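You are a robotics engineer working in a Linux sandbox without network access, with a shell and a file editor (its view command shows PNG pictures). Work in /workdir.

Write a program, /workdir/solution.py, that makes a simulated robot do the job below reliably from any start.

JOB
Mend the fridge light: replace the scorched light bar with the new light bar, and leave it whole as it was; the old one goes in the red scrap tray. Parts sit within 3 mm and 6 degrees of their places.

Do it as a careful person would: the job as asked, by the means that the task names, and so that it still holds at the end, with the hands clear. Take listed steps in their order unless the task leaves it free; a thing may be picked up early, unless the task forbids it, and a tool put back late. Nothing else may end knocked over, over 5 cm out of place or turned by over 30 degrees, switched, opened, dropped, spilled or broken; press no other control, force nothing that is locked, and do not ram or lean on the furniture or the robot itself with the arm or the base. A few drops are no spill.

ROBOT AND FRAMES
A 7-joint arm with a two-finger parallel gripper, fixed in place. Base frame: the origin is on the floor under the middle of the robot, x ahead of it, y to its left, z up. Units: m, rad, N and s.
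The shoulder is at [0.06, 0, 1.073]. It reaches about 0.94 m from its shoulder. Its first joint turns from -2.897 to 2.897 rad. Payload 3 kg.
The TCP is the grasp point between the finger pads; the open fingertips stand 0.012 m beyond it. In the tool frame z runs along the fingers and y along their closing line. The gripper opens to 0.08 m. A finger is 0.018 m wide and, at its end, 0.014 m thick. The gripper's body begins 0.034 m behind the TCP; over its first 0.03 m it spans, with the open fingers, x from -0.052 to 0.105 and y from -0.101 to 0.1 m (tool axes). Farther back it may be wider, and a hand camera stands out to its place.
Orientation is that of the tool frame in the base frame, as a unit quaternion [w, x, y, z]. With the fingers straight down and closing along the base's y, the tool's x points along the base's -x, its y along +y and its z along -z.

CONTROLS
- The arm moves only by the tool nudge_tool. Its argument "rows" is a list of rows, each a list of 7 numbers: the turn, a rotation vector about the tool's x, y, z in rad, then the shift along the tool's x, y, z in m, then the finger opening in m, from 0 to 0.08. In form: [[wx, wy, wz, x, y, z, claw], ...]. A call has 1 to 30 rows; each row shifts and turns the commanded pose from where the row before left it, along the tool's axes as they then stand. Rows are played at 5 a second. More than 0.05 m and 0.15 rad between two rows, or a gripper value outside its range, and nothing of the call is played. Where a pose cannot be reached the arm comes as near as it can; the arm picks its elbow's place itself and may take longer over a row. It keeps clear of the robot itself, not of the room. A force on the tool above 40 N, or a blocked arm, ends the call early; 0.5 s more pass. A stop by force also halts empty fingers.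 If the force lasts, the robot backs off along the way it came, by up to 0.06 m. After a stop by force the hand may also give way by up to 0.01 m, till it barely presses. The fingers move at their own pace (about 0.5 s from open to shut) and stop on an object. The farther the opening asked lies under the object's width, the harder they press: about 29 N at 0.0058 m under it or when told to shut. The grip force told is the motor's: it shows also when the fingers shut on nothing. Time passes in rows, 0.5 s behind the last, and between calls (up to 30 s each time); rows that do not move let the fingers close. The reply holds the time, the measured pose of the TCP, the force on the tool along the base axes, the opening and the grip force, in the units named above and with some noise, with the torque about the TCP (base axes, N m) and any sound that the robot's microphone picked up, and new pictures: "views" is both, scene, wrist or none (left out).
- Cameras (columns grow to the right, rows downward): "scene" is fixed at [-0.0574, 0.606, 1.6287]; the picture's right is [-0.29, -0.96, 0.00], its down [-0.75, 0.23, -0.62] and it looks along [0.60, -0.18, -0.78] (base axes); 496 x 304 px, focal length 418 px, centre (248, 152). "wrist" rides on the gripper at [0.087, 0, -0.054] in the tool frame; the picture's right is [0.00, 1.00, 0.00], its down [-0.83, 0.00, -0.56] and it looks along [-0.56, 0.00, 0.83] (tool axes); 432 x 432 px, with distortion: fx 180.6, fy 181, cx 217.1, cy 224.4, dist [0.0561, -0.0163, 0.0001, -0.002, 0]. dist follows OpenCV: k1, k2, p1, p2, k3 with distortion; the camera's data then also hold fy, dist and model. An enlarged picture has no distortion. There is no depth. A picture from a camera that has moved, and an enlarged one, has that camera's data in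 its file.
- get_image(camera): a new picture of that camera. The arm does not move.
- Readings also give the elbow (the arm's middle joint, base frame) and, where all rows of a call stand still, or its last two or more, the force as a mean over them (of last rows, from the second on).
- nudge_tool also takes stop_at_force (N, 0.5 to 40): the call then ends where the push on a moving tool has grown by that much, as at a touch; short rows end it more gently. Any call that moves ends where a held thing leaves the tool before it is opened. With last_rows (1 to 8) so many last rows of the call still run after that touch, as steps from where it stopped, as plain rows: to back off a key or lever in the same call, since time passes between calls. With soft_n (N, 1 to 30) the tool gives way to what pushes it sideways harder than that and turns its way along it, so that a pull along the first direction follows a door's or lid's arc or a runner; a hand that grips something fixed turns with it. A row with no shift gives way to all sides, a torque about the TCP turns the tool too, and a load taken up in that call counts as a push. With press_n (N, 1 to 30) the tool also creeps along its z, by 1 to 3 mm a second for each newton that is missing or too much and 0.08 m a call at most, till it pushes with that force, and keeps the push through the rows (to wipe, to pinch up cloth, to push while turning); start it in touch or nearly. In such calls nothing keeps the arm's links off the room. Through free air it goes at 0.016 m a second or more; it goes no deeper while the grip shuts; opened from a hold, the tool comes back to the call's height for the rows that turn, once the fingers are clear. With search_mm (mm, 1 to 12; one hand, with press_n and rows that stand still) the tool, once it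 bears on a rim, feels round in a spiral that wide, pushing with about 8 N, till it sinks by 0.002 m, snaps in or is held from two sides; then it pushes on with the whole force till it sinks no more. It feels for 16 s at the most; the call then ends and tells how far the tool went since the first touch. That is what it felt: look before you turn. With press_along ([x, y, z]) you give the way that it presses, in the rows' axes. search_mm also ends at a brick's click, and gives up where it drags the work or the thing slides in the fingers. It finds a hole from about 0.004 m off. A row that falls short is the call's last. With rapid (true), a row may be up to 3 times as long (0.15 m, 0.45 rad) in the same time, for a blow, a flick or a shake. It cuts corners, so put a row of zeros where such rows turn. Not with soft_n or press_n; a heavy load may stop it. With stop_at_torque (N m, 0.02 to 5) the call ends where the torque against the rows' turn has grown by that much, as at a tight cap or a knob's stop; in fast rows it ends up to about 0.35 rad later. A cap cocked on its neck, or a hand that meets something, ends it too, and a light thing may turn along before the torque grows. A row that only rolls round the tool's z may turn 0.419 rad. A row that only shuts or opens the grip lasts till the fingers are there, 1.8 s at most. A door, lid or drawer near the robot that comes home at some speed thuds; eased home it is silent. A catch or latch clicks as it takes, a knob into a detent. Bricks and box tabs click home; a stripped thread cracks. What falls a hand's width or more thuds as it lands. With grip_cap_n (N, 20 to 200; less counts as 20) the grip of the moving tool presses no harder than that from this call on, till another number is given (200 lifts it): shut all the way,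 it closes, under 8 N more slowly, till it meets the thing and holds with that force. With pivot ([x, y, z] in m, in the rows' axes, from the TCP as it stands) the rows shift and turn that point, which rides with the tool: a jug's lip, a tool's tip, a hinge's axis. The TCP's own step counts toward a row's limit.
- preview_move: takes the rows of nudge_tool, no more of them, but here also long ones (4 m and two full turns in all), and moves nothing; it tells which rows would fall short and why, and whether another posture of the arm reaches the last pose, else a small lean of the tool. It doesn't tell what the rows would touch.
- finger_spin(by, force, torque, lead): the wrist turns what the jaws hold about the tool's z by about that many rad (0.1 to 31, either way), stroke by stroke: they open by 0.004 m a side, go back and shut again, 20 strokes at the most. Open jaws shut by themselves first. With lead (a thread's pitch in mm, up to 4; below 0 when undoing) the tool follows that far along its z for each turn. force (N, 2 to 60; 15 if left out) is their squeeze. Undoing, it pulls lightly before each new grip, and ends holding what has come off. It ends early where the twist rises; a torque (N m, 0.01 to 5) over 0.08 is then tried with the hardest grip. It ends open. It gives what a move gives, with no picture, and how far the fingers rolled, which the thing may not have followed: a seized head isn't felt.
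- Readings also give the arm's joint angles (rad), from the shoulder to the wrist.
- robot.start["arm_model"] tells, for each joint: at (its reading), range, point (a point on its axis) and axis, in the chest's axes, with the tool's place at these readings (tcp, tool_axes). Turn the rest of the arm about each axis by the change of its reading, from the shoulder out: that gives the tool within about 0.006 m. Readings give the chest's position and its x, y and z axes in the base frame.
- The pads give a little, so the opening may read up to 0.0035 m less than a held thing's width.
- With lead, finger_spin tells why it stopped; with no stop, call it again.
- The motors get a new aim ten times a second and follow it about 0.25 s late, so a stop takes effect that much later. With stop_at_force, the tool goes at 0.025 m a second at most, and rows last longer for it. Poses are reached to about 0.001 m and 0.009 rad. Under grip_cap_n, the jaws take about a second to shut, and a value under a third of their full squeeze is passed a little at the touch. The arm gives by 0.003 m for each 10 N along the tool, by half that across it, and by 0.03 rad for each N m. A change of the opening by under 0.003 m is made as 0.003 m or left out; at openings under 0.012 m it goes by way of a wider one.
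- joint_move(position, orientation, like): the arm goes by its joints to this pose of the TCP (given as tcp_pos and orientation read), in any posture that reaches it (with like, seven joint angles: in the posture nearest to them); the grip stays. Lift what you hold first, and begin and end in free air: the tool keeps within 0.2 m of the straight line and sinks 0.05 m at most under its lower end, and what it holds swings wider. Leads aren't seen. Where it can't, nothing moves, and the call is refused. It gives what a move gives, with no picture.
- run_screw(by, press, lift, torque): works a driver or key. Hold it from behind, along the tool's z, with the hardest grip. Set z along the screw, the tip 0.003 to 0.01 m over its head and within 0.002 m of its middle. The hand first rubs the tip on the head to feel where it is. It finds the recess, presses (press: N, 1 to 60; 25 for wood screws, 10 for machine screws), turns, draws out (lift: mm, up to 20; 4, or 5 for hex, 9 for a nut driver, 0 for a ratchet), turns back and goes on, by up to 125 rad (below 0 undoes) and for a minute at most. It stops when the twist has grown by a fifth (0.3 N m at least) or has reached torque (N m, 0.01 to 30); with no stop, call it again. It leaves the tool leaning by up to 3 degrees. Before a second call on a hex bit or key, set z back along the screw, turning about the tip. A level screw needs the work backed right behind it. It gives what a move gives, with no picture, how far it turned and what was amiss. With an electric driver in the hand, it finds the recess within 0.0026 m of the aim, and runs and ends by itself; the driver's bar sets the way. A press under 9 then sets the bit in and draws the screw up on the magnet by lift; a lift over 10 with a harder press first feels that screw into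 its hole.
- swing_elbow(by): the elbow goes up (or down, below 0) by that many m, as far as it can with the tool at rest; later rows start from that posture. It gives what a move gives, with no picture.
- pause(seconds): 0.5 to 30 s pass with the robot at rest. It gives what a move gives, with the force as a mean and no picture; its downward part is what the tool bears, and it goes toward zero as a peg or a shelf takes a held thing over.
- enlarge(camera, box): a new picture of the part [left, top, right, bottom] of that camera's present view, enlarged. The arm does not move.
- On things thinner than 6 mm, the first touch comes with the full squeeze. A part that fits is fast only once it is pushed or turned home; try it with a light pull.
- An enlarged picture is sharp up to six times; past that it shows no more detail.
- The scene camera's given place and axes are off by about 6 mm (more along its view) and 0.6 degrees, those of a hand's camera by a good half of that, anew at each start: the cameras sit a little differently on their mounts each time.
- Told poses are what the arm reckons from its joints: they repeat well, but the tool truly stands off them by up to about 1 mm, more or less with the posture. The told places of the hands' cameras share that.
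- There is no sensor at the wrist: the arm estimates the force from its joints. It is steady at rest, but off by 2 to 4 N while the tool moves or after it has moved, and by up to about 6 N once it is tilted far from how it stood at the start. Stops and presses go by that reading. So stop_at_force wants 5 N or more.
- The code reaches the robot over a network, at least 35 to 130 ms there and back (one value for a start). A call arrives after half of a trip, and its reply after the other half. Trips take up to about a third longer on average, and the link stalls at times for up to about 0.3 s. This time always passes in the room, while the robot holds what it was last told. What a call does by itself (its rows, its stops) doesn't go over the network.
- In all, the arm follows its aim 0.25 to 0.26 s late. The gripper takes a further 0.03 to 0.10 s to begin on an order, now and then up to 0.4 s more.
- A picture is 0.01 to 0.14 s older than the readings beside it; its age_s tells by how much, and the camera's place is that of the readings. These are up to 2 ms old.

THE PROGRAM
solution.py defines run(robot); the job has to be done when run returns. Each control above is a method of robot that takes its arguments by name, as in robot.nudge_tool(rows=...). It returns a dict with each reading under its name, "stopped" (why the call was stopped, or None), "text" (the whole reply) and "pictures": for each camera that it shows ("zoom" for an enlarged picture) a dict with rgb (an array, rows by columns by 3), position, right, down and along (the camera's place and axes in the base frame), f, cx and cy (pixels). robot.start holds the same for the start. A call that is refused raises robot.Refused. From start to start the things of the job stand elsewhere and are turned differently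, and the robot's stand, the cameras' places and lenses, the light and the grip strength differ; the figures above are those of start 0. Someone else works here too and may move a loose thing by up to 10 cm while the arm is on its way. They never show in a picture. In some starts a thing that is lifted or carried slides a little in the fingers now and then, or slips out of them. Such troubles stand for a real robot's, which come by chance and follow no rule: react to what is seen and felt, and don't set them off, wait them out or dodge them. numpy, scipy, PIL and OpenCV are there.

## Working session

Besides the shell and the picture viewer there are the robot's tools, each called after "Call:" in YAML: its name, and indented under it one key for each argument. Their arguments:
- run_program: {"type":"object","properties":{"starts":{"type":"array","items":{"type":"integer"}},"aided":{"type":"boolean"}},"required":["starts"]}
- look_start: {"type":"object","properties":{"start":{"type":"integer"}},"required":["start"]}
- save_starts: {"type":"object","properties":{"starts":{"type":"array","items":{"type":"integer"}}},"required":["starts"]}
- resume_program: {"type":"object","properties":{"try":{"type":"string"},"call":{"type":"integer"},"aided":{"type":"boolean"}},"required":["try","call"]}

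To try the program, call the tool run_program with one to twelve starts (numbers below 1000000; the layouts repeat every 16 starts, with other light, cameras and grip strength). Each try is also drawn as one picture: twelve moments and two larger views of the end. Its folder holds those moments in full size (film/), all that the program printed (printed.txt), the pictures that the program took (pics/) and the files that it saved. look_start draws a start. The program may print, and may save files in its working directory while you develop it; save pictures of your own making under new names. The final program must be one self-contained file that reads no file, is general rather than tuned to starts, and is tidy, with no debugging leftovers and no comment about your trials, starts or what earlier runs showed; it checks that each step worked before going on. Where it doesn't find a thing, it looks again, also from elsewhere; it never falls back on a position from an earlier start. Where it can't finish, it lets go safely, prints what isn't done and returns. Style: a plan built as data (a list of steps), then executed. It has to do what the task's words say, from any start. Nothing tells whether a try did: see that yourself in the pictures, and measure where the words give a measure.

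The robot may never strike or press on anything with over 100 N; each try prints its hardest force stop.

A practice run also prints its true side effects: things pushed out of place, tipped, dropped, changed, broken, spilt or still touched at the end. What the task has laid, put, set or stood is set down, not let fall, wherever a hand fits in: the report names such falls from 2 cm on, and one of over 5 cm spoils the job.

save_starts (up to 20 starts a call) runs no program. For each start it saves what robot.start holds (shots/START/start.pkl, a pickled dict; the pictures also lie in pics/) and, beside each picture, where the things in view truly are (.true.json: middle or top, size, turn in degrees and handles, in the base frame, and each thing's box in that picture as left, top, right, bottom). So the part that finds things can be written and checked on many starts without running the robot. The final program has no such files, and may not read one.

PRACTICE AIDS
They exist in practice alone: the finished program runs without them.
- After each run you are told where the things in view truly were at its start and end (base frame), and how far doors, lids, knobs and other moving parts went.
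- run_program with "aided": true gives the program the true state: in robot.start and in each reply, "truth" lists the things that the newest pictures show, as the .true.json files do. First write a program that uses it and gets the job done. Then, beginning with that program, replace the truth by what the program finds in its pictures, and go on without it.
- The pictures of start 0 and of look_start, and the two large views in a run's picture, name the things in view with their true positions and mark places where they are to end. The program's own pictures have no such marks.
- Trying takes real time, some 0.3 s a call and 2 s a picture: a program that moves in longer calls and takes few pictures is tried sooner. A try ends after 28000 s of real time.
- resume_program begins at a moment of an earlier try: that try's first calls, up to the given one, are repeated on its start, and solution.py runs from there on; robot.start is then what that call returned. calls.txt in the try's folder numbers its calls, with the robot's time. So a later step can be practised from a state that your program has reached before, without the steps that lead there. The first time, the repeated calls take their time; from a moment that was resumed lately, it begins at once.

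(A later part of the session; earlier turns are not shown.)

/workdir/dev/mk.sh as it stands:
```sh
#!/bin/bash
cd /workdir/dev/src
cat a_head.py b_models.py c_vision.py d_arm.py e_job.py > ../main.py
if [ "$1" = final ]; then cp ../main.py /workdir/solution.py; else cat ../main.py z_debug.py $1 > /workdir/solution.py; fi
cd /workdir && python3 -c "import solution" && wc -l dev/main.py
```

Call:
run_program:
  starts: [1128,3128]

```text
start 1128: the program ran to its end; ended at 395 s after 233 calls; force stops 0; side effects: none; picture: runs/070_start1128/film.png
truly, at the start (base frame, m): new light bar middle [0.43, 0.579, 0.746], turned 43.0 degrees; reflector middle [0.131, 0.626, 0.792], turned -45.0 degrees; diffuser middle [0.131, 0.626, 0.802], turned -45.0 degrees; push clip middle [0.091, 0.665, 0.804], turned -45.0 degrees; push clip middle [0.17, 0.586, 0.804], turned -45.0 degrees; light cover middle [0.131, 0.626, 0.795], turned -45.0 degrees; scorched light bar middle [0.131, 0.626, 0.78], turned -45.0 degrees; red scrap tray top [0.27, 0.483, 0.744], turned -147.0 degrees
truly, at the end (base frame, m): new light bar middle [0.13, 0.626, 0.78], turned -45.0 degrees; reflector middle [0.131, 0.626, 0.792], turned -45.0 degrees; diffuser middle [0.131, 0.626, 0.802], turned -45.0 degrees; push clip middle [0.091, 0.665, 0.804], turned -46.0 degrees; push clip middle [0.17, 0.586, 0.804], turned -46.0 degrees; light cover middle [0.131, 0.626, 0.795], turned -45.0 degrees; scorched light bar middle [0.27, 0.483, 0.75], turned 34.0 degrees; red scrap tray top [0.27, 0.483, 0.744], turned -147.0 degrees; scrap tray middle [0.27, 0.483, 0.752], turned -147.0 degrees; leaflet middle [0.27, 0.85, 0.873], turned -31.0 degrees
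The light is mended and the scorched bar is in the scrap tray.
calls 233 pics 56

start 3128: the program ran to its end; ended at 416 s after 246 calls; force stops 0; side effects: none; picture: runs/070_start3128/film.png
truly, at the start (base frame, m): new light bar middle [0.43, 0.579, 0.746], turned 43.0 degrees; reflector middle [0.131, 0.626, 0.792], turned -45.0 degrees; diffuser middle [0.131, 0.626, 0.802], turned -45.0 degrees; push clip middle [0.091, 0.665, 0.804], turned -45.0 degrees; push clip middle [0.17, 0.586, 0.804], turned -45.0 degrees; light cover middle [0.131, 0.626, 0.795], turned -45.0 degrees; scorched light bar middle [0.131, 0.626, 0.78], turned -45.0 degrees; red scrap tray top [0.27, 0.483, 0.744], turned -147.0 degrees
truly, at the end (base frame, m): new light bar middle [0.131, 0.626, 0.78], turned -45.0 degrees; reflector middle [0.13, 0.626, 0.792], turned -45.0 degrees; diffuser middle [0.131, 0.626, 0.802], turned -45.0 degrees; push clip middle [0.091, 0.665, 0.804], turned -46.0 degrees; push clip middle [0.17, 0.586, 0.804], turned -46.0 degrees; light cover middle [0.131, 0.626, 0.795], turned -45.0 degrees; scorched light bar middle [0.271, 0.484, 0.75], turned 33.0 degrees; red scrap tray top [0.27, 0.483, 0.744], turned -147.0 degrees; scrap tray middle [0.27, 0.483, 0.752], turned -147.0 degrees; leaflet middle [0.27, 0.85, 0.873], turned -31.0 degrees
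The light is mended and the scorched bar is in the scrap tray.
calls 246 pics 56 ['the new bar does not lie right']
```

```bash
cd /workdir && cp -r dev/src dev/src_v9 && python3 dev/lg.py 070_start1128 0 14 v | cut -c1-200; grep -n "does not lie right" -B30 runs/070_start3128/printed.txt | tail -5; ls runs/070_start3128; cat dev/lg.py | head -30
```

```text
hunt
  #1 t2.5 n15  at -52.7 381.6 1111.7 | 62 3 -2921  F [-1.0, -1.2, 0.6] w80.0/80 g0  ["out of reach, approached as far as the arm can: row 3 (row 3: the arm would meet the robot's body; short by 0.03 m
  #2 t3.4 n0 {'by': 0.2} at -52.7 381.7 1111.6 | 65 6 -2922  F [-1.1, -1.1, 0.5] w80.0/-1 g0  ['out of reach, approached as far as the arm can: row 1']
  #4 t8.4 n0 {'position': [-0.2399, 0.040100000000000004, 1.3732], 'orientation': [6.123233995736766e-17, 1.0, 0.0, 0.0], 'like': [3.0090411212931194, 0.0, 0.0, 2.0, 0.0, 1.2, -0.13255153229667416]} a
  #5 t15.3 n0 {'position': [0.2921890869895009, 0.41559668441353015, 1.1], 'orientation': [0.09467895901184238, -0.5030729597418373, 0.8572434437438938, 0.055562307863614935], 'like': [1.0613879171625
    matches white [[0.891, 0.216, 0.772, -0.558]]
    fit LEAFLET sup 0.18  at 223.9 767.7 740.0 | -0 -0 -547  moved 9.0 0.4 0.0 | -0 -0 11
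    matches white [[0.441, 0.128, 0.623, 2.4], [0.282, 0.106, 0.648, 1.8], [0.242, 0.138, 0.633, 3.0], [0.161, 0.088, 0.623, 1.2], [0.153, 0.088, 0.625, 0.4], [0.151, 0.071, 0.683, 2.7], [0.136, 0.406
    fit COVERED_JIG sup 0.73  at 131.2 622.7 742.4 | -0 0 2355  moved -2.1 -1.7 2.4 | -0 0 -45
    fit COVERED_JIG sup 0.06  at 12.0 20.9 -6.3 | 0 -0 -577  moved -31.1 5.3 -3.9 | -0 0 -23
    fit COVERED_JIG sup 0.08  at 33.4 6.7 -5.3 | -0 -0 616  moved 36.5 -3.6 -2.9 | -0 0 -30
    fit COVERED_JIG sup 0.03  at 9.9 48.3 -0.5 | 0 -0 -1415  moved -24.8 -11.3 2.0 | -0 -0 -261
    fit COVERED_JIG sup 0.07  at 14.3 49.0 -5.7 | 0 -0 -1626  moved -12.4 -24.2 -3.3 | 0 0 329
    fit COVERED_JIG sup 0.06  at 81.9 12.7 7.4 | 0 -0 170  moved 1.2 12.9 9.8 | 0 -0 -175
    fit COVERED_JIG sup 0.08  at -55.8 -47.3 4.0 | 0 -0 -1618  moved 23.1 -11.2 6.4 | -0 -0 337
calibrate
1-The light is mended and the scorched bar is in the scrap tray.
2:calls 246 pics 56 ['the new bar does not lie right']
calls.txt
film
film.png
fit
log.txt
pics
printed.txt
solution.py
import sys,re,glob
# condensed log: lg.py run [from] [to] [v]
f=glob.glob('/workdir/runs/%s*/log.txt'%sys.argv[1])[0]
a=int(sys.argv[2]) if len(sys.argv)>2 else 0; b=int(sys.argv[3]) if len(sys.argv)>3 else 99999; v=len(sys.argv)>4
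n=0
for l in open(f):
    l=l.rstrip(); m=re.match(r'  #(\d+) ',l)
    if m: n=int(m.group(1))
    if not a<=n<=b: continue
    if ' pic [' in l:
        if v and sys.argv[4]=='t': print(l)
        continue
    if m and not v and not ('stopped' in l or 'heard' in l or 'press' in l or "['" in l): continue
    l=re.sub(r"\{'stop_at_force': (\d+)\}",r'saf\1',l); l=re.sub(r' \(cpu [\d.]+\)','',l); l=re.sub(r' q7 \S+','',l); l=re.sub(r' err .*? F ',' F ',l)
    l=re.sub(r'stopped in row (\d+): touch.*?( \[|$)',r'TOUCH\2',l)
    if not v and re.match(r'(find|inspect_grip|    fit JIG)',l): continue
    print(l[:200])
```

```bash
cd /workdir && grep -n "does not lie right" runs/070_start3128/log.txt | head; n=$(grep -n "does not lie right" runs/070_start3128/log.txt | head -1 | cut -d: -f1); sed -n "$((n-45)),$((n+25))p" runs/070_start3128/log.txt | grep -v ' pic \[' | sed -E 's/ err .* F / F /' | cut -c1-190
```

```text
251:!! Setback the new bar does not lie right
   grip 0.0 0.0 17.1 | 0 -2 -0
  #120 t208.1 n10 {'stop_at_force': 6} at 199.2 -2.4 25.4 | 4 -3 1368  F [-1.0, -1.2, -0.2] w23.2/0 g35 q7 -1.85,0.66,0.85  
  #121 t209.5 n7 {'stop_at_force': 6} at 199.8 -1.8 21.0 | 3 -1 1368  F [0.1, -0.5, 1.2] w23.2/0 g35 q7 -1.85,0.66,0.84 stopped in row 5: touch was asked; the commanded pose now li 
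  #122 t210.7 n2  at 199.8 -1.8 21.0 | 3 -1 1368  F [-0.1, -0.6, 0.8] w34.3/34 g0 q7 -1.85,0.66,0.84  
  #123 t211.8 n3  at 199.3 -2.6 61.2 | 3 -1 1368  F [0.6, -1.0, -0.7] w34.3/34 g0 q7 -1.90,0.70,0.93  
  #124 t212.6 n1  at 199.7 -2.6 72.3 | 3 -1 1368  F [-0.2, -2.5, 0.1] w34.3/34 g0 q7 -1.92,0.71,0.96  
    fit SCORCHED_BAR sup 0.73  at 199.6 -1.3 4.4 | 0 -1 1369  moved 0.4 0.3 0.4 | -0 -1 1
move new bar seat (cpu 23.3)
find new bar (cpu 23.3)
  #126 t215.2 n9  at 244.9 178.8 68.7 | -3 1 1533  F [-0.5, -1.0, 0.0] w38.2/38 g0 q7 -2.42,0.98,0.86  
    fit NEW_BAR sup 0.04  at 245.4 178.0 -0.1 | -0 -1 1494  moved -1.0 -0.5 0.0 | -0 -0 -38
hunt (cpu 23.6)
  #128 t222.4 n30  at 263.2 94.1 360.1 | 99 176 -991  F [-1.0, -1.2, 0.5] w80.0/80 g0 q7 -0.37,0.93,0.97  
  #129 t223.9 n5  at 266.2 81.6 359.7 | 145 189 -1350  F [-0.5, -2.2, -0.1] w80.0/80 g0 q7 -0.02,0.86,0.96  
    matches white [[0.713, 0.231, 0.763, -0.518]]
    matches white [[0.397, 0.493, 0.625, 0.7], [0.364, 0.576, 0.54, 2.4], [0.201, 0.091, 0.675, 1.4], [0.199, 0.166, 0.592, 0.1], [0.194, 0.166, 0.59, 1.5], [0.176, 0.128, 0.63, 1.4], [0.166
    fit NEW_BAR sup 0.81  at 258.3 253.4 0.1 | 1 -0 1512  moved -1.4 -1.0 0.1 | 0 -1 28
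  #132 t237.9 n30  at 254.7 203.6 251.2 | 1 -2 1682  F [-0.9, -0.6, 1.3] w38.1/38 g0 q7 -2.68,1.29,1.05  
  #133 t239.9 n7  at 255.4 203.8 68.6 | 1 -2 1682  F [-1.4, -0.2, 0.1] w38.1/38 g0 q7 -2.61,1.03,0.88  
    fit NEW_BAR sup 0.82  at 258.8 252.7 -0.0 | 0 0 1513  moved -0.7 -0.5 -0.1 | 0 1 1
pick new bar (cpu 31.5)
  #135 t244.4 n3  at 256.0 203.0 68.6 | 1 -2 1682  F [-0.2, -0.4, 0.9] w38.1/38 g0 q7 -2.61,1.03,0.88  
  #136 t247.1 n11 {'stop_at_force': 6} at 255.4 202.9 17.4 | 1 -2 1680  F [1.5, -0.9, 0.8] w38.1/38 g0 q7 -2.60,0.97,0.82  
  #137 t248.9 n5  at 255.2 202.6 17.2 | 1 -2 1682  F [1.1, -0.9, 0.9] w23.6/0 g35 q7 -2.60,0.97,0.82  
  #138 t250.2 n4  at 256.3 203.3 69.4 | -0 0 1682  F [-0.6, -1.0, -3.0] w23.6/0 g35 q7 -2.60,1.04,0.89  
   grip -49.4 -0.0 17.2 | -0 -2 -0
lay (cpu 35.0)
  #139 t255.9 n22  at 87.7 -149.8 68.7 | 3 -1 5  F [1.3, -0.1, 0.4] w23.6/0 g35 q7 -0.27,0.48,0.83  
inspect_grip (cpu 35.1)
    fit NEW_BAR sup 0.57  at 138.2 -149.3 48.3 | 3 67 3  moved 1.1 0.0 -3.0 | -0 66 -0
    fit NEW_BAR sup 1.00  at 137.9 -148.6 49.9 | 31 35 10  moved 0.8 0.7 -1.4 | 28 34 7
   grip -50.8 0.0 16.9 | -28 -35 -7
  #141 t258.9 n10 {'stop_at_force': 6} at 86.4 -149.7 21.5 | -31 -35 -9  F [0.3, -0.3, 0.6] w23.6/0 g36 q7 -0.18,0.49,0.69  
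  #142 t260.4 n7 {'stop_at_force': 6} at 86.2 -149.7 17.1 | -29 -34 -9  F [-0.5, -1.7, 0.9] w23.6/0 g35 q7 -0.17,0.48,0.68 stopped in row 5: touch was asked; the commanded pose now li 
  #143 t261.6 n2  at 86.2 -149.7 17.1 | -29 -34 -9  F [-0.5, -1.3, 0.4] w37.6/38 g0 q7 -0.17,0.48,0.68  
  #144 t262.7 n3  at 86.5 -150.4 56.8 | -29 -34 -9  F [0.4, -0.4, -0.5] w37.6/38 g0 q7 -0.27,0.53,0.80  
  #145 t263.5 n1  at 86.4 -150.4 69.4 | -29 -34 -9  F [-1.4, -0.3, -0.7] w37.6/38 g0 q7 -0.30,0.55,0.85  
    fit NEW_BAR sup 1.00  at 136.6 -149.9 0.1 | -0 0 -2  moved -0.4 -0.1 0.1 | -0 0 -1
!! Setback the new bar does not lie right
move new bar seat (cpu 35.7)
find new bar (cpu 35.7)
  #147 t265.1 n4  at 136.3 -149.9 69.3 | -0 -4 -2  F [0.7, -0.4, -0.6] w37.6/38 g0 q7 -0.36,0.42,0.85  
    fit NEW_BAR sup 0.79  at 136.9 -149.7 0.3 | -0 -1 -2  moved 0.2 0.2 0.2 | 0 -1 -0
pick new bar (cpu 36.2)
  #149 t266.8 n3  at 136.2 -149.9 69.3 | -0 -4 -2  F [0.8, -0.4, -0.6] w37.6/38 g0 q7 -0.36,0.42,0.85  
  #150 t269.5 n11 {'stop_at_force': 6} at 136.2 -149.7 17.5 | -0 -4 -2  F [-0.1, -0.5, 1.6] w37.6/38 g0 q7 -0.19,0.36,0.62  
  #151 t271.3 n5  at 136.7 -149.6 17.5 | -0 -4 -2  F [-0.3, -1.1, 0.8] w23.2/0 g36 q7 -0.19,0.36,0.62  
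  #152 t272.6 n4  at 136.9 -149.8 69.3 | -2 -5 0  F [-1.1, -0.4, -2.9] w23.2/0 g35 q7 -0.37,0.42,0.84  
   grip -0.2 -0.0 17.2 | 0 -4 -0
fit (cpu 36.3)
  #153 t276.4 n16  at -0.7 -0.0 95.5 | -0 -4 -2  F [1.2, -1.5, -0.7] w23.2/0 g34 q7 -0.46,0.82,0.76  
inspect_grip (cpu 36.4)
    fit NEW_BAR sup 0.94  at -0.0 0.6 78.3 | 1 1 -1  moved 0.2 -0.0 -0.1 | 0 0 -0
   grip -0.4 0.0 17.3 | -0 -4 0
  #155 t278.0 n3 {'stop_at_force': 6} at -0.6 0.3 85.8 | -0 -4 -2  F [0.6, -1.6, -0.7] w23.2/0 g35 q7 -0.45,0.81,0.74  
  #156 t280.1 n8 {'stop_at_force': 6} at -0.4 -0.0 56.3 | -0 -4 -2  F [-0.1, -0.1, 0.9] w23.2/0 g36 q7 -0.43,0.77,0.70  
  #157 t282.0 n6 {'stop_at_force': 6} at -0.7 0.3 51.4 | -0 -4 0  F [-0.1, 0.0, -0.1] w23.2/0 g35 q7 -0.42,0.77,0.71 stopped in row 6: touch was asked; the commanded pose now li 
  #158 t283.1 n2  at -0.7 0.3 51.4 | -0 -4 -2  F [0.0, -0.2, -0.1] w38.2/38 g0 q7 -0.42,0.77,0.71  
  #159 t284.3 n3  at -0.1 0.3 91.8 | -0 -4 -2  F [-0.3, -1.5, 0.0] w38.2/38 g0 q7 -0.45,0.82,0.77  
  #160 t285.0 n1  at 0.3 -0.0 124.3 | -0 -4 0  F [0.9, -0.2, -0.1] w38.2/38 g0 q7 -0.48,0.86,0.81  
    fit JIG sup 0.98  at -0.1 0.2 0.0 | 0 -0 -0  moved -0.1 0.2 0.0 | 0 -0 -0
```

```bash
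cd /workdir && sed -n 275,495p dev/src/e_job.py
```

```text
        touched = (arm.feel_towards(self.jig.pose @ pose((0, 0, top + 0.008)) @ DOWN, step=0.005)
                   or arm.feel_towards(self.jig.pose @ pose((0, 0, top - 0.015)) @ DOWN))
        jig = raised(self.jig.pose, arm.at[2, 3] - top - self.bench)
        arm.claw = WIDE_OPEN
        arm.follow(self.over_jig())
        if not touched:
            raise Setback("the cover is not where it shows")

        def sight(view):
            return view, view.screens([]), lambda x: (
                inv(view.camera @ pose(x[:3], x[3:6])) @ jig @ pose((*x[6:8], 0), (0, 0, x[8])))
        sights, slack = list(map(sight, views)), [0.003] * 3 + [0.005] * 3 + [0.01, 0.01, 0.03]
        x, support = max((fit_edges(sights, COVERED_JIG.shape, slack, reach)
                          for reach in (0.012, 0.02, 0.03)), key=lambda fit: fit[1])
        if support < 0.5:
            raise Setback("the jig does not show clearly")
        self.eye.correction = pose(x[:3], x[3:6])
        self.jig.kind = JIG
        self.place_jig(jig @ pose((*x[6:8], 0), (0, 0, x[8])))

    def find_light(self):
        """Find the jig with the light on it, and measure it closely."""
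        self.hunt([self.jig], self.workplace())
        self.place_jig(self.jig.pose)
        self.calibrate()

    def map_bench(self):
        """Look over the bench from several sides, for room to lay the parts down."""
        self.map = BenchMap(moved(self.jig.pose, (0.1, -0.02, 0)))
        if len(list(itertools.islice(self.look_around(self.map.middle), 3))) < 2:
            raise Setback("the bench could not be looked over")

    def survey(self):
        """Find the loose things."""
        self.hunt([self.tray, self.parts["new bar"]], self.map.middle)

    def seated(self, thing):
        """Whether a thing is in its seat, or on the way there down its pins."""
        if thing.seat is None:
            return False
        off = inv(self.jig.pose @ thing.seat) @ thing.pose
        return (norm(off[:2, 3]) < 0.003 and abs(off[2, 3]) < 0.003 and not thing.kind.righted
                and norm(turn_of(off)[:2 if thing.kind.round else 3]) < 0.04)

    def sunk(self, thing):
        """Whether a thing is a clip that has fallen into the slot of the seated reflector."""
        over_slot = (abs((inv(self.jig.pose) @ thing.pose)[:2, 3]) < (0.04, 0.009)).all()
        return thing.kind in CLIP.postures and over_slot and self.seated(self.parts["reflector"])

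    def flat(self, thing):
        """Whether a thing lies flat on the bench or in the tray."""
        return thing.pose[2, 3] < self.bench + 0.007 and thing.pose[2, 2] > np.cos(0.04)

    def glance(self, thing):
        """Look for a thing where it should be, from where the hand is."""
        if self.seated(thing):
            view = self.eye.shoot(np.vstack([moved(self.jig.pose, JIG.bulk[0]), *thing.solids()]))
            self.measure(self.jig, [view], [self.jig.pose], FIXED, 0.001)
            slack, reach = SEATED, 0.002
        else:
            view = self.eye.shoot(moved(thing.pose, thing.kind.box))
            slack, reach = LYING if self.flat(thing) else LEANING, 0.006
        guesses = [thing.pose @ pose((0, aside, 0)) for aside in (0, 0.0008, -0.0008)]
        on_end = thing.kind not in thing.kind.postures  # it shows poorly, so the fingers will tell
        thing.lost = not (self.measure(thing, [view], guesses, slack, reach) or on_end)
        return not thing.lost

    def find(self, thing):
        """Bring the hand over a thing and measure it there; hunt for it if it has gone."""
        for looks in range(3):
            hunted, last = thing.lost, shift_of(thing.pose)
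            if hunted:
                thing.kind, thing.upset = thing.kind.postures[0], thing is not self.tray
                self.hunt([thing], last)
                if looks and norm(shift_of(thing.pose) - last) < 0.003:
                    return  # it is still there, and only shows badly from close by
            if thing is self.tray:
                self.carry(raised(self.tray_spot() @ inv(self.grip), 0.07))
            elif self.seated(thing) or self.sunk(thing):
                self.travel(self.over_jig(), WIDE_OPEN)
            else:
                grasp, opening = self.grasp_for(thing)
                self.travel(raised(grasp, self.HOVER), opening)
            if hunted and thing.kind in CLIP.postures:
                self.gauge(thing)
            if self.glance(thing):
                return
        raise Setback(f"the {thing.name} does not show clearly")

    def lies(self, part, goal):
        """Whether a part, as last measured, is where this goal wants it."""
        if goal == "seat":
            return self.seated(part)
        corners = moved(inv(self.tray.pose), moved(part.pose, part.kind.box))
        in_tray = (abs(corners) < (0.09, 0.055, 0.03)).all()
        return in_tray if goal == "tray" else self.flat(part) and not part.kind.righted

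    # ---- choosing grasps and resting places

    def grasp_for(self, part):
        """The plainest reachable and free tool pose to take a part with, and the opening.

        A toppled part is taken at a slant, so that the hand can then turn it far the other way.
        """
        kind = part.kind
        if self.seated(part):
            at = pose(shift_of(part.pose), (0, 0, heading_of(self.jig.pose)))
            return raised(at, kind.grip_z) @ DOWN, kind.opening
        turns = np.arange(12) * np.pi / 6 if kind.round else [0, np.pi]
        if kind.righted and not kind.righted.righted:  # it has to be turned the one way
            turns = [0, np.pi / 2] if kind is LYING_CLIP else [0]
        askew = heading_of(part.pose) - heading_of(self.jig.pose)
        sides = sorted(itertools.product(turns, (0, np.pi) if kind.righted else [0]),
                       key=lambda side: -np.cos(askew + sum(side)))
        most = max(0.004, (kind.size[0] / 2 - 0.016) * (not kind.righted))
        options = grid(span(-most, most, max(most / 4, 0.004)), np.linspace(-0.8, 0.8, 17),
                       (0, 0.12, -0.12), (0, 0.17, -0.17, 0.33, -0.33) if most > 0.01 else [0],
                       (0, -0.008, 0.012), (0, 0.003, 0.0055), range(len(sides)))
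        best = (0, SLANT * bool(kind.righted), 0, 0, 0, 0, 0)
        units = (min(0.03, most / 2), 0.12, 0.06, 0.12, 0.02, 0.002, 50)
        costs = (abs(options - best) / units).sum(1)
        if kind is LYING_CLIP:  # taken by its ends it can only be shifted
            costs += 20 * np.array(sides)[options[:, -1].astype(int), 0]
        tight = {}
        for along, pitch, roll, skew, wider, higher, side in options[costs.argsort()]:
            opening, (turn, flip) = min(kind.opening + wider, WIDE_OPEN), sides[int(side)]
            grasp = (part.pose @ pose(turn=(0, 0, turn))
                     @ pose((kind.grip_x + along, 0, kind.grip_z + higher), (0, 0, skew))
                     @ pose(turn=(roll, 0, 0)) @ tool_over(pitch, flip))
            lowest = moved(grasp, np.vstack(fingers(opening)))[:, 2].min() - self.bench
            grasp = raised(grasp, max(0, 0.0015 - lowest))
            if self.usable(grasp, opening, 0, spare=0.004):
                if self.usable(grasp, opening, 0.005):
                    return grasp, opening
                tight.setdefault(self.usable(grasp, opening, 0.002), (grasp, opening))
        if not tight:
            raise Crowded(f"the {part.name} cannot be reached")
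        return tight[max(tight)]

    def resting(self):
        """The held part's pose over a level spot.

        A toppled part gets a quarter turn, if the hand can lean far enough for it to stay so.
        """
        kind, hand, way = self.held.kind, inv(self.grip), 0
        if kind.righted:  # on the first of two turns either end may go up: the one that is held
            way = np.sign(moved(hand, (0, 0, -0.05))[0]) if kind.righted.righted else 1
        underside = np.vstack([kind.shape.corners if kind in CLIP.postures else kind.box,
                               moved(hand, np.vstack(fingers(kind.opening)))])
        for wanted in (pose(turn=(0, -way * np.pi / 2, 0)), np.eye(4)):
            pointing = (wanted @ hand)[:3, 2]
            axis = np.cross(pointing, (0, 0, -1))
            for short in span(0, np.arccos(np.clip(-pointing[2], -1, 1)), 0.03):
                lean = pose(turn=short * axis / max(norm(axis), 1e-9)) @ wanted
                middle, lowest = moved(lean, kind.box).mean(0), moved(lean, underside)[:, 2].min()
                lean = pose((*-middle[:2], -lowest)) @ lean
                if moved(lean @ hand, HAND_BODY)[:, 2].min() > 0.005:
                    break
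            if short < 0.85 * np.arctan2(kind.size[2], kind.size[0]):
                break
        return lean

    def settled(self, kind, T):
        """The kind and pose that a part ends up with on the bench if it is let go at this pose."""
        after = kind.righted if kind.righted and abs(T[2, 0]) > 0.3 else kind
        x, y, _ = (T @ kind.lie @ inv(after.lie))[:3, 0]
        return after, pose((*moved(T, kind.box).mean(0)[:2], self.bench), (0, 0, np.arctan2(y, x)))

    def keep_free(self):
        """Points that the hand will need later on: over the tray and round the new bar."""
        points = [moved(self.tray.pose @ pose((0, 0, 0.02)) @ tool_over(0, flip), hand_points(0.04))
                  for flip in (0, np.pi)]
        bar = self.parts["new bar"]
        if bar in self.others() and not self.seated(bar):
            with suppress(Crowded):
                grasp, opening = self.grasp_for(bar)
                points.append(moved(grasp, hand_points(opening)))
        return np.vstack(points)

    def can_lay(self, T):
        """Whether the held part can be let go at this pose and, if need be, turned further."""
        kind = self.held.kind
        if not self.usable(T @ inv(self.grip), kind.opening, 0.003, 0.01):
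            return False
        after, rest = self.settled(kind, T)
        hold = rest @ pose((after.grip_x, 0, after.grip_z + 0.003))
        return not after.righted or any(
            self.usable(hold @ tool_over(SLANT, flip), after.opening, 0.002, 0.02)
            for flip in (0, np.pi))

    def free_spot(self):
        """Bare bench for the held part: near the jig, far from the edge and out of the way."""
        kind, lean, needed = self.held.kind, self.resting(), self.keep_free()
        after, _ = self.settled(kind, lean)
        offsets = grid(np.arange(-0.45, 0.6, 0.0125), np.arange(-0.35, 0.35, 0.0125), [0])
        shelter = np.minimum(self.map.room(moved(self.jig.pose, offsets))[1], 0.22)
        own_side = shift_of(self.held.seat) * (2, 2, 0)
        slews = np.array([0, 0.7, -0.7] if kind.righted else [0])
        costs = (norm(offsets - own_side, axis=1) - 1.8 * shelter)[:, None] + 0.2 * abs(slews)
        for margin, border in ((0.009, 0.04), (0.009, 0.025), (0.004, 0.015)):
            for index, slew in zip(*np.unravel_index(costs.argsort(axis=None), costs.shape)):
                spot = self.jig.pose @ pose(offsets[index])
                if kind.righted:  # the hand can lean farthest across the arm
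                    bearing = self.arm.polar(shift_of(spot))[1]
                    spot = pose(shift_of(spot), (0, 0, bearing + np.pi / 2 + slews[slew]))
                skin, grasp = moved(spot, after.skin), raised(spot, after.grip_z) @ DOWN
                if (self.map.room(skin)[0].min() > border
                        and all(norm(shift_of(spot - bad)) > 0.06 for bad in self.blocked)
                        and self.usable(grasp, after.opening, margin, 0.02)
                        and self.gap(skin, self.others()) > min(border, 0.03)
                        and self.gap(needed, [Thing("", after, pose=spot)]) > 0.004):
                    for T in (spot @ lean, spot @ pose(turn=(0, 0, np.pi)) @ lean):
                        if self.can_lay(T):
                            return T
        raise Stuck(f"there is no room to lay the {self.held.name} down")

    def tray_spot(self):
        """The most level pose on the tray's floor at which the hand can let the held bar go."""
        kind = self.held.kind
        options = grid((0, 0.012, -0.012), (0, 0.009, -0.009), (0, 0.15, -0.15),
                       np.linspace(-0.32, 0.32, 9), np.linspace(-0.32, 0.32, 9))
```

```bash
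cd /workdir && dev/mk.sh final && awk 'length>100' solution.py | wc -l; grep -nE "print\(|open\(|truth|pickle|import |debug|TODO" solution.py; grep -niE "#.*(start [0-9]|trial|run [0-9]|tried|earlier)" solution.py; python3 -m pyflakes solution.py 2>&1 | head; md5sum solution.py; sed -n 1,110p solution.py
```

```text
1647 dev/main.py
0
2:import itertools
3:from contextlib import suppress
4:from dataclasses import dataclass, replace
6:import cv2
7:import numpy as np
8:from numpy.linalg import inv, norm
9:from scipy.spatial import ConvexHull
10:from scipy.spatial.transform import Rotation
1641:            print(f"Stopped: {trouble}.")
1642:            print("Not done: " + "; ".join(step[0] for step in PLAN[number:]) + ".")
1645:        print("The light is mended and the scorched bar is in the scrap tray.")
python3.13: No module named pyflakes
4e5628337b2fc8d4e3ee5c35a2c619ae  solution.py
"""Mend the fridge light: strip it, scrap the scorched bar and rebuild it round the new one."""
import itertools
from contextlib import suppress
from dataclasses import dataclass, replace

import cv2
import numpy as np
from numpy.linalg import inv, norm
from scipy.spatial import ConvexHull
from scipy.spatial.transform import Rotation

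# What is to be done, how, and with what. The light is rebuilt in the leaflet's order.
PLAN = [
    ("find the light and measure its place", "find_light"),
    ("see where the bench is bare", "map_bench"),
    ("find the tray and the new bar", "survey"),
    ("take the cover off", "move", "cover", "bench"),
    ("take the diffuser out", "move", "diffuser", "bench"),
    ("pull the first clip", "move", "first clip", "bench"),
    ("pull the second clip", "move", "second clip", "bench"),
    ("lift the reflector off", "move", "reflector", "bench"),
    ("lay the scorched bar in the scrap tray", "move", "scorched bar", "tray"),
    ("set the new bar on the pins", "move", "new bar", "seat"),
    ("put the reflector back", "move", "reflector", "seat"),
    ("push the second clip home", "move", "second clip", "seat"),
    ("push the first clip home", "move", "first clip", "seat"),
    ("put the diffuser back", "move", "diffuser", "seat"),
    ("snap the cover on", "move", "cover", "seat"),
    ("see that the light is whole", "check_light"),
]
ATTEMPTS = 16  # at each step


class Setback(Exception):
    """Something did not go as meant; the step can look again and retry."""


class Crowded(Setback):
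    """The fingers have no room to take a part."""


class Stuck(Exception):
    """The job cannot be finished."""


# ---------------------------------------------------------------- poses and solids

def pose(shift=(0, 0, 0), turn=(0, 0, 0)):
    """The 4x4 pose with this position and rotation vector."""
    T = np.eye(4)
    T[:3, :3] = cv2.Rodrigues(np.array(turn, float))[0]
    T[:3, 3] = shift
    return T


def shift_of(T):
    return T[:3, 3]


def turn_of(T):
    return Rotation.from_matrix(T[:3, :3]).as_rotvec()


def heading_of(T):
    return np.arctan2(T[1, 0], T[0, 0])


def twist_of(T):
    """The heading that a tool pose is left with once it is swung to point straight down."""
    return np.arctan2(T[1, 0] + T[0, 1], T[0, 0] - T[1, 1])


def raised(T, height):
    return pose((0, 0, height)) @ T


def levelled(T):
    return pose(shift_of(T), (0, 0, heading_of(T)))


def moved(T, points):
    return np.asarray(points) @ T[:3, :3].T + T[:3, 3]


def grid(*axes):
    return np.array(list(itertools.product(*axes)), float)


def span(low, high, step):
    return np.linspace(low, high, int(np.ceil((high - low) / step)) + 1)


def ring(radius, z, x=0.0, corners=24):
    angle = np.arange(corners) * 2 * np.pi / corners
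    return np.c_[x + radius * np.cos(angle), radius * np.sin(angle), np.full(corners, z)]


def rect(length, width, z, x=0.0, y=0.0):
    return np.array([(x + i * length / 2, y + j * width / 2, z)
                     for i, j in ((1, 1), (-1, 1), (-1, -1), (1, -1))])


def block(length, width, bottom, top, x=0.0, bevel=0.0):
    """The corners of a box, with all its edges bevelled if asked."""
    if not bevel:
        return np.vstack([rect(length, width, z, x) for z in (bottom, top)])
    short, slim = length - 2 * bevel, width - 2 * bevel
    return np.vstack([block(short, slim, bottom, top, x),
                      block(length, slim, bottom + bevel, top - bevel, x),
                      block(short, width, bottom + bevel, top - bevel, x)])
```

Call:
run_program:
  starts: [20000,20017,20034,20051,20068,20085,20102,20119,20136,20153,20170,20187]

```text
start 20000: the program ran to its end; ended at 435 s after 249 calls; force stops 1, the hardest at 40 N; side effects: none; picture: runs/071_start20000/film.png
truly, at the start (base frame, m): new light bar middle [0.74, 0.565, 0.746], turned 85.0 degrees; reflector middle [0.414, 0.626, 0.792], turned -45.0 degrees; diffuser middle [0.414, 0.626, 0.802], turned -45.0 degrees; push clip middle [0.374, 0.665, 0.804], turned -45.0 degrees; push clip middle [0.453, 0.586, 0.804], turned -45.0 degrees; light cover middle [0.414, 0.626, 0.795], turned -45.0 degrees; scorched light bar middle [0.414, 0.626, 0.78], turned -45.0 degrees; red scrap tray top [0.502, 0.373, 0.744], turned -63.0 degrees; scrap tray middle [0.502, 0.373, 0.752], turned -63.0 degrees
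truly, at the end (base frame, m): new light bar middle [0.414, 0.626, 0.78], turned -45.0 degrees; reflector middle [0.414, 0.626, 0.792], turned -45.0 degrees; diffuser middle [0.414, 0.626, 0.802], turned -45.0 degrees; push clip middle [0.374, 0.665, 0.804], turned -44.0 degrees; push clip middle [0.453, 0.586, 0.804], turned -45.0 degrees; light cover middle [0.414, 0.626, 0.795], turned -45.0 degrees; scorched light bar middle [0.503, 0.373, 0.75], turned -63.0 degrees; red scrap tray top [0.503, 0.373, 0.744], turned -63.0 degrees; scrap tray middle [0.503, 0.373, 0.752], turned -63.0 degrees; leaflet middle [0.581, 0.82, 0.873], turned -32.0 degrees
The light is mended and the scorched bar is in the scrap tray.

start 20017: the program ran to its end; ended at 444 s after 257 calls; force stops 0; side effects: none; picture: runs/071_start20017/film.png
truly, at the start (base frame, m): new light bar middle [0.353, 0.587, 0.746], turned 34.0 degrees; reflector middle [0.272, 0.697, 0.792], turned -45.0 degrees; diffuser middle [0.272, 0.697, 0.802], turned -45.0 degrees; push clip middle [0.312, 0.657, 0.804], turned -45.0 degrees; light cover middle [0.272, 0.697, 0.795], turned -45.0 degrees; scorched light bar middle [0.272, 0.697, 0.78], turned -45.0 degrees; red scrap tray top [0.603, 0.637, 0.744], turned -1.0 degrees
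truly, at the end (base frame, m): new light bar middle [0.272, 0.697, 0.78], turned -45.0 degrees; reflector middle [0.272, 0.697, 0.792], turned -45.0 degrees; diffuser middle [0.272, 0.697, 0.802], turned -45.0 degrees; push clip middle [0.233, 0.736, 0.804], turned -45.0 degrees; push clip middle [0.312, 0.657, 0.804], turned -46.0 degrees; light cover middle [0.272, 0.697, 0.795], turned -45.0 degrees; scorched light bar middle [0.591, 0.636, 0.75], turned 170.0 degrees; red scrap tray top [0.603, 0.637, 0.744], turned -1.0 degrees
The light is mended and the scorched bar is in the scrap tray.

start 20034: the program ran to its end; ended at 363 s after 223 calls; force stops 0; side effects: none; picture: runs/071_start20034/film.png
truly, at the start (base frame, m): new light bar middle [0.551, 0.542, 0.746], turned 44.0 degrees; reflector middle [0.343, 0.626, 0.792], turned -45.0 degrees; diffuser middle [0.343, 0.626, 0.802], turned -45.0 degrees; push clip middle [0.303, 0.665, 0.804], turned -45.0 degrees; push clip middle [0.382, 0.586, 0.804], turned -45.0 degrees; light cover middle [0.343, 0.626, 0.795], turned -45.0 degrees; scorched light bar middle [0.343, 0.626, 0.78], turned -45.0 degrees; red scrap tray top [0.473, 0.373, 0.744], turned -34.0 degrees; scrap tray middle [0.473, 0.373, 0.752], turned -34.0 degrees
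truly, at the end (base frame, m): new light bar middle [0.343, 0.626, 0.78], turned -45.0 degrees; reflector middle [0.343, 0.626, 0.792], turned -45.0 degrees; diffuser middle [0.343, 0.626, 0.802], turned -45.0 degrees; push clip middle [0.303, 0.665, 0.804], turned -46.0 degrees; push clip middle [0.382, 0.586, 0.804], turned -46.0 degrees; light cover middle [0.343, 0.626, 0.795], turned -45.0 degrees; scorched light bar middle [0.474, 0.374, 0.75], turned -34.0 degrees; red scrap tray top [0.473, 0.373, 0.744], turned -34.0 degrees; scrap tray middle [0.473, 0.373, 0.752], turned -34.0 degrees
The light is mended and the scorched bar is in the scrap tray.

start 20051: the program ran to its end; ended at 360 s after 222 calls; force stops 0; side effects: none; picture: runs/071_start20051/film.png
truly, at the start (base frame, m): new light bar middle [0.82, 0.13, 0.746], turned -174.0 degrees; reflector middle [0.635, 0.45, 0.792], turned -90.0 degrees; diffuser middle [0.635, 0.45, 0.802], turned -90.0 degrees; push clip middle [0.635, 0.506, 0.804], turned -90.0 degrees; push clip middle [0.635, 0.394, 0.804], turned -90.0 degrees; light cover middle [0.635, 0.45, 0.795], turned -90.0 degrees; scorched light bar middle [0.635, 0.45, 0.78], turned -90.0 degrees; red scrap tray top [0.598, 0.107, 0.744], turned -70.0 degrees; scrap tray middle [0.598, 0.107, 0.752], turned -70.0 degrees
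truly, at the end (base frame, m): new light bar middle [0.635, 0.451, 0.78], turned -90.0 degrees; reflector middle [0.636, 0.45, 0.792], turned -90.0 degrees; diffuser middle [0.636, 0.45, 0.802], turned -90.0 degrees; push clip middle [0.635, 0.506, 0.804], turned -91.0 degrees; push clip middle [0.635, 0.394, 0.804], turned -90.0 degrees; light cover middle [0.635, 0.45, 0.795], turned -90.0 degrees; scorched light bar middle [0.598, 0.106, 0.75], turned -70.0 degrees; leaflet middle [0.887, 0.422, 0.873], turned -75.0 degrees
The light is mended and the scorched bar is in the scrap tray.

start 20068: the program ran to its end; ended at 393 s after 233 calls; force stops 0; side effects: none; picture: runs/071_start20068/film.png
truly, at the start (base frame, m): new light bar middle [0.63, 0.587, 0.746], turned -90.0 degrees; reflector middle [0.272, 0.697, 0.792], turned -45.0 degrees; diffuser middle [0.272, 0.697, 0.802], turned -45.0 degrees; push clip middle [0.232, 0.736, 0.804], turned -45.0 degrees; push clip middle [0.312, 0.657, 0.804], turned -45.0 degrees; light cover middle [0.272, 0.697, 0.795], turned -45.0 degrees; scorched light bar middle [0.272, 0.697, 0.78], turned -45.0 degrees; red scrap tray top [0.43, 0.522, 0.744], turned 100.0 degrees; scrap tray middle [0.43, 0.522, 0.752], turned 100.0 degrees
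truly, at the end (base frame, m): new light bar middle [0.273, 0.697, 0.78], turned -45.0 degrees; reflector middle [0.273, 0.697, 0.792], turned -45.0 degrees; diffuser middle [0.273, 0.697, 0.802], turned -45.0 degrees; push clip middle [0.232, 0.736, 0.804], turned -45.0 degrees; push clip middle [0.312, 0.657, 0.804], turned -45.0 degrees; light cover middle [0.272, 0.697, 0.795], turned -45.0 degrees; scorched light bar middle [0.431, 0.522, 0.75], turned -80.0 degrees; red scrap tray top [0.43, 0.522, 0.744], turned 100.0 degrees; scrap tray middle [0.43, 0.522, 0.752], turned 100.0 degrees
The light is mended and the scorched bar is in the scrap tray.

start 20085: the program ran to its end; ended at 362 s after 221 calls; force stops 0; side effects: none; picture: runs/071_start20085/film.png
truly, at the start (base frame, m): new light bar middle [0.424, 0.517, 0.746], turned -80.0 degrees; reflector middle [0.272, 0.626, 0.792], turned -45.0 degrees; diffuser middle [0.272, 0.626, 0.802], turned -45.0 degrees; push clip middle [0.233, 0.665, 0.804], turned -45.0 degrees; push clip middle [0.312, 0.586, 0.804], turned -45.0 degrees; light cover middle [0.272, 0.626, 0.795], turned -45.0 degrees; scorched light bar middle [0.272, 0.626, 0.78], turned -45.0 degrees; red scrap tray top [0.296, 0.381, 0.744], turned -48.0 degrees; scrap tray middle [0.296, 0.381, 0.752], turned -48.0 degrees
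truly, at the end (base frame, m): new light bar middle [0.272, 0.626, 0.78], turned -45.0 degrees; reflector middle [0.272, 0.626, 0.792], turned -45.0 degrees; diffuser middle [0.272, 0.626, 0.802], turned -45.0 degrees; push clip middle [0.233, 0.665, 0.804], turned -44.0 degrees; push clip middle [0.312, 0.586, 0.804], turned -46.0 degrees; light cover middle [0.272, 0.626, 0.795], turned -45.0 degrees; scorched light bar middle [0.297, 0.382, 0.75], turned -48.0 degrees; red scrap tray top [0.296, 0.381, 0.744], turned -48.0 degrees; scrap tray middle [0.296, 0.381, 0.752], turned -48.0 degrees
The light is mended and the scorched bar is in the scrap tray.

start 20102: the program ran to its end; ended at 588 s after 316 calls; force stops 0; side effects: none; picture: runs/071_start20102/film.png
truly, at the start (base frame, m): new light bar middle [0.557, 0.639, 0.746], turned 151.0 degrees; reflector middle [0.201, 0.697, 0.792], turned -45.0 degrees; diffuser middle [0.201, 0.697, 0.802], turned -45.0 degrees; push clip middle [0.162, 0.736, 0.804], turned -45.0 degrees; push clip middle [0.241, 0.657, 0.804], turned -45.0 degrees; light cover middle [0.201, 0.697, 0.795], turned -45.0 degrees; scorched light bar middle [0.201, 0.697, 0.78], turned -45.0 degrees; red scrap tray top [0.423, 0.481, 0.744], turned 20.0 degrees; scrap tray middle [0.423, 0.481, 0.752], turned 20.0 degrees
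truly, at the end (base frame, m): new light bar middle [0.202, 0.697, 0.78], turned 135.0 degrees; reflector middle [0.201, 0.697, 0.792], turned 135.0 degrees; diffuser middle [0.202, 0.697, 0.802], turned -45.0 degrees; push clip middle [0.162, 0.736, 0.804], turned -40.0 degrees; push clip middle [0.241, 0.657, 0.804], turned -45.0 degrees; light cover middle [0.201, 0.697, 0.795], turned 135.0 degrees; scorched light bar middle [0.423, 0.481, 0.75], turned 20.0 degrees; red scrap tray top [0.423, 0.481, 0.744], turned 20.0 degrees; scrap tray middle [0.423, 0.481, 0.752], turned 20.0 degrees
The light is mended and the scorched bar is in the scrap tray.

start 20119: the program ran to its end; ended at 356 s after 223 calls; force stops 0; side effects: none; picture: runs/071_start20119/film.png
truly, at the start (base frame, m): new light bar middle [0.442, 0.546, 0.746], turned -31.0 degrees; reflector middle [0.131, 0.626, 0.792], turned -45.0 degrees; diffuser middle [0.131, 0.626, 0.802], turned -45.0 degrees; push clip middle [0.091, 0.665, 0.804], turned -45.0 degrees; push clip middle [0.17, 0.586, 0.804], turned -45.0 degrees; light cover middle [0.131, 0.626, 0.795], turned -45.0 degrees; scorched light bar middle [0.131, 0.626, 0.78], turned -45.0 degrees; red scrap tray top [0.276, 0.409, 0.744], turned -30.0 degrees; scrap tray middle [0.276, 0.409, 0.752], turned -30.0 degrees
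truly, at the end (base frame, m): new light bar middle [0.131, 0.626, 0.78], turned -45.0 degrees; reflector middle [0.13, 0.626, 0.792], turned -45.0 degrees; diffuser middle [0.13, 0.626, 0.802], turned -45.0 degrees; push clip middle [0.091, 0.665, 0.804], turned -47.0 degrees; push clip middle [0.17, 0.586, 0.804], turned -45.0 degrees; light cover middle [0.131, 0.626, 0.795], turned -45.0 degrees; scorched light bar middle [0.277, 0.408, 0.75], turned -30.0 degrees; red scrap tray top [0.276, 0.409, 0.744], turned -30.0 degrees; scrap tray middle [0.276, 0.409, 0.752], turned -30.0 degrees
The light is mended and the scorched bar is in the scrap tray.

start 20136: the program ran to its end; ended at 371 s after 224 calls; force stops 1, the hardest at 40 N; side effects: none; picture: runs/071_start20136/film.png
truly, at the start (base frame, m): new light bar middle [0.43, 0.579, 0.746], turned 43.0 degrees; reflector middle [0.131, 0.626, 0.792], turned -45.0 degrees; diffuser middle [0.131, 0.626, 0.802], turned -45.0 degrees; push clip middle [0.091, 0.665, 0.804], turned -45.0 degrees; push clip middle [0.17, 0.586, 0.804], turned -45.0 degrees; light cover middle [0.131, 0.626, 0.795], turned -45.0 degrees; red scrap tray top [0.27, 0.483, 0.744], turned -147.0 degrees; scrap tray middle [0.27, 0.483, 0.752], turned -147.0 degrees
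truly, at the end (base frame, m): new light bar middle [0.131, 0.626, 0.78], turned -45.0 degrees; reflector middle [0.131, 0.625, 0.792], turned -45.0 degrees; diffuser middle [0.131, 0.625, 0.802], turned -45.0 degrees; push clip middle [0.091, 0.665, 0.804], turned -47.0 degrees; push clip middle [0.17, 0.586, 0.804], turned -46.0 degrees; light cover middle [0.131, 0.626, 0.795], turned -45.0 degrees; scorched light bar middle [0.271, 0.484, 0.75], turned 33.0 degrees; red scrap tray top [0.27, 0.483, 0.744], turned -147.0 degrees; scrap tray middle [0.27, 0.483, 0.752], turned -147.0 degrees; leaflet middle [0.27, 0.85, 0.873], turned -31.0 degrees
The light is mended and the scorched bar is in the scrap tray.

start 20153: the program ran to its end; ended at 369 s after 221 calls; force stops 0; side effects: none; picture: runs/071_start20153/film.png
truly, at the start (base frame, m): new light bar middle [0.307, 0.55, 0.746], turned -134.0 degrees; reflector middle [0.307, 0.732, 0.792], turned -45.0 degrees; diffuser middle [0.307, 0.732, 0.802], turned -45.0 degrees; push clip middle [0.268, 0.772, 0.804], turned -45.0 degrees; push clip middle [0.347, 0.692, 0.804], turned -45.0 degrees; light cover middle [0.307, 0.732, 0.795], turned -45.0 degrees; scorched light bar middle [0.307, 0.732, 0.78], turned -45.0 degrees; red scrap tray top [0.543, 0.554, 0.744], turned 119.0 degrees
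truly, at the end (base frame, m): new light bar middle [0.308, 0.732, 0.78], turned -45.0 degrees; reflector middle [0.307, 0.733, 0.792], turned -45.0 degrees; diffuser middle [0.307, 0.733, 0.802], turned -45.0 degrees; push clip middle [0.268, 0.772, 0.804], turned -46.0 degrees; push clip middle [0.347, 0.692, 0.804], turned -45.0 degrees; light cover middle [0.307, 0.732, 0.795], turned -45.0 degrees; scorched light bar middle [0.543, 0.555, 0.75], turned -61.0 degrees; red scrap tray top [0.543, 0.554, 0.744], turned 119.0 degrees
The light is mended and the scorched bar is in the scrap tray.

start 20170: the program ran to its end; ended at 357 s after 219 calls; force stops 0; side effects: none; picture: runs/071_start20170/film.png
truly, at the start (base frame, m): new light bar middle [0.503, 0.672, 0.746], turned -156.0 degrees; reflector middle [0.308, 0.732, 0.792], turned -45.0 degrees; diffuser middle [0.308, 0.732, 0.802], turned -45.0 degrees; push clip middle [0.268, 0.771, 0.804], turned -45.0 degrees; push clip middle [0.347, 0.692, 0.804], turned -45.0 degrees; light cover middle [0.308, 0.732, 0.795], turned -45.0 degrees; scorched light bar middle [0.308, 0.732, 0.78], turned -45.0 degrees; red scrap tray top [0.594, 0.498, 0.744], turned 40.0 degrees
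truly, at the end (base frame, m): new light bar middle [0.308, 0.732, 0.78], turned 135.0 degrees; reflector middle [0.308, 0.732, 0.792], turned -45.0 degrees; diffuser middle [0.309, 0.732, 0.802], turned -45.0 degrees; push clip middle [0.268, 0.771, 0.804], turned -46.0 degrees; push clip middle [0.347, 0.692, 0.804], turned -47.0 degrees; light cover middle [0.308, 0.732, 0.795], turned -45.0 degrees; scorched light bar middle [0.595, 0.498, 0.75], turned 40.0 degrees; red scrap tray top [0.594, 0.498, 0.744], turned 40.0 degrees
The light is mended and the scorched bar is in the scrap tray.

start 20187: the program ran to its end; ended at 404 s after 233 calls; force stops 0; side effects: none; picture: runs/071_start20187/film.png
truly, at the start (base frame, m): new light bar middle [0.717, 0.165, 0.746], turned -167.0 degrees; reflector middle [0.485, 0.5, 0.792], turned -90.0 degrees; diffuser middle [0.485, 0.5, 0.802], turned -90.0 degrees; push clip middle [0.485, 0.556, 0.804], turned -90.0 degrees; push clip middle [0.485, 0.444, 0.804], turned -90.0 degrees; light cover middle [0.485, 0.5, 0.795], turned -90.0 degrees; scorched light bar middle [0.485, 0.5, 0.78], turned -90.0 degrees; red scrap tray top [0.364, 0.325, 0.744], turned -75.0 degrees; scrap tray middle [0.364, 0.325, 0.752], turned -75.0 degrees
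truly, at the end (base frame, m): new light bar middle [0.486, 0.5, 0.78], turned -90.0 degrees; reflector middle [0.485, 0.5, 0.792], turned -90.0 degrees; diffuser middle [0.486, 0.5, 0.802], turned -90.0 degrees; push clip middle [0.485, 0.556, 0.804], turned -91.0 degrees; push clip middle [0.485, 0.444, 0.804], turned -95.0 degrees; light cover middle [0.485, 0.5, 0.795], turned -90.0 degrees; scorched light bar middle [0.366, 0.325, 0.75], turned -76.0 degrees; red scrap tray top [0.364, 0.325, 0.744], turned -75.0 degrees; scrap tray middle [0.364, 0.325, 0.752], turned -75.0 degrees; leaflet middle [0.727, 0.506, 0.873], turned -91.0 degrees
The light is mended and the scorched bar is in the scrap tray.
```

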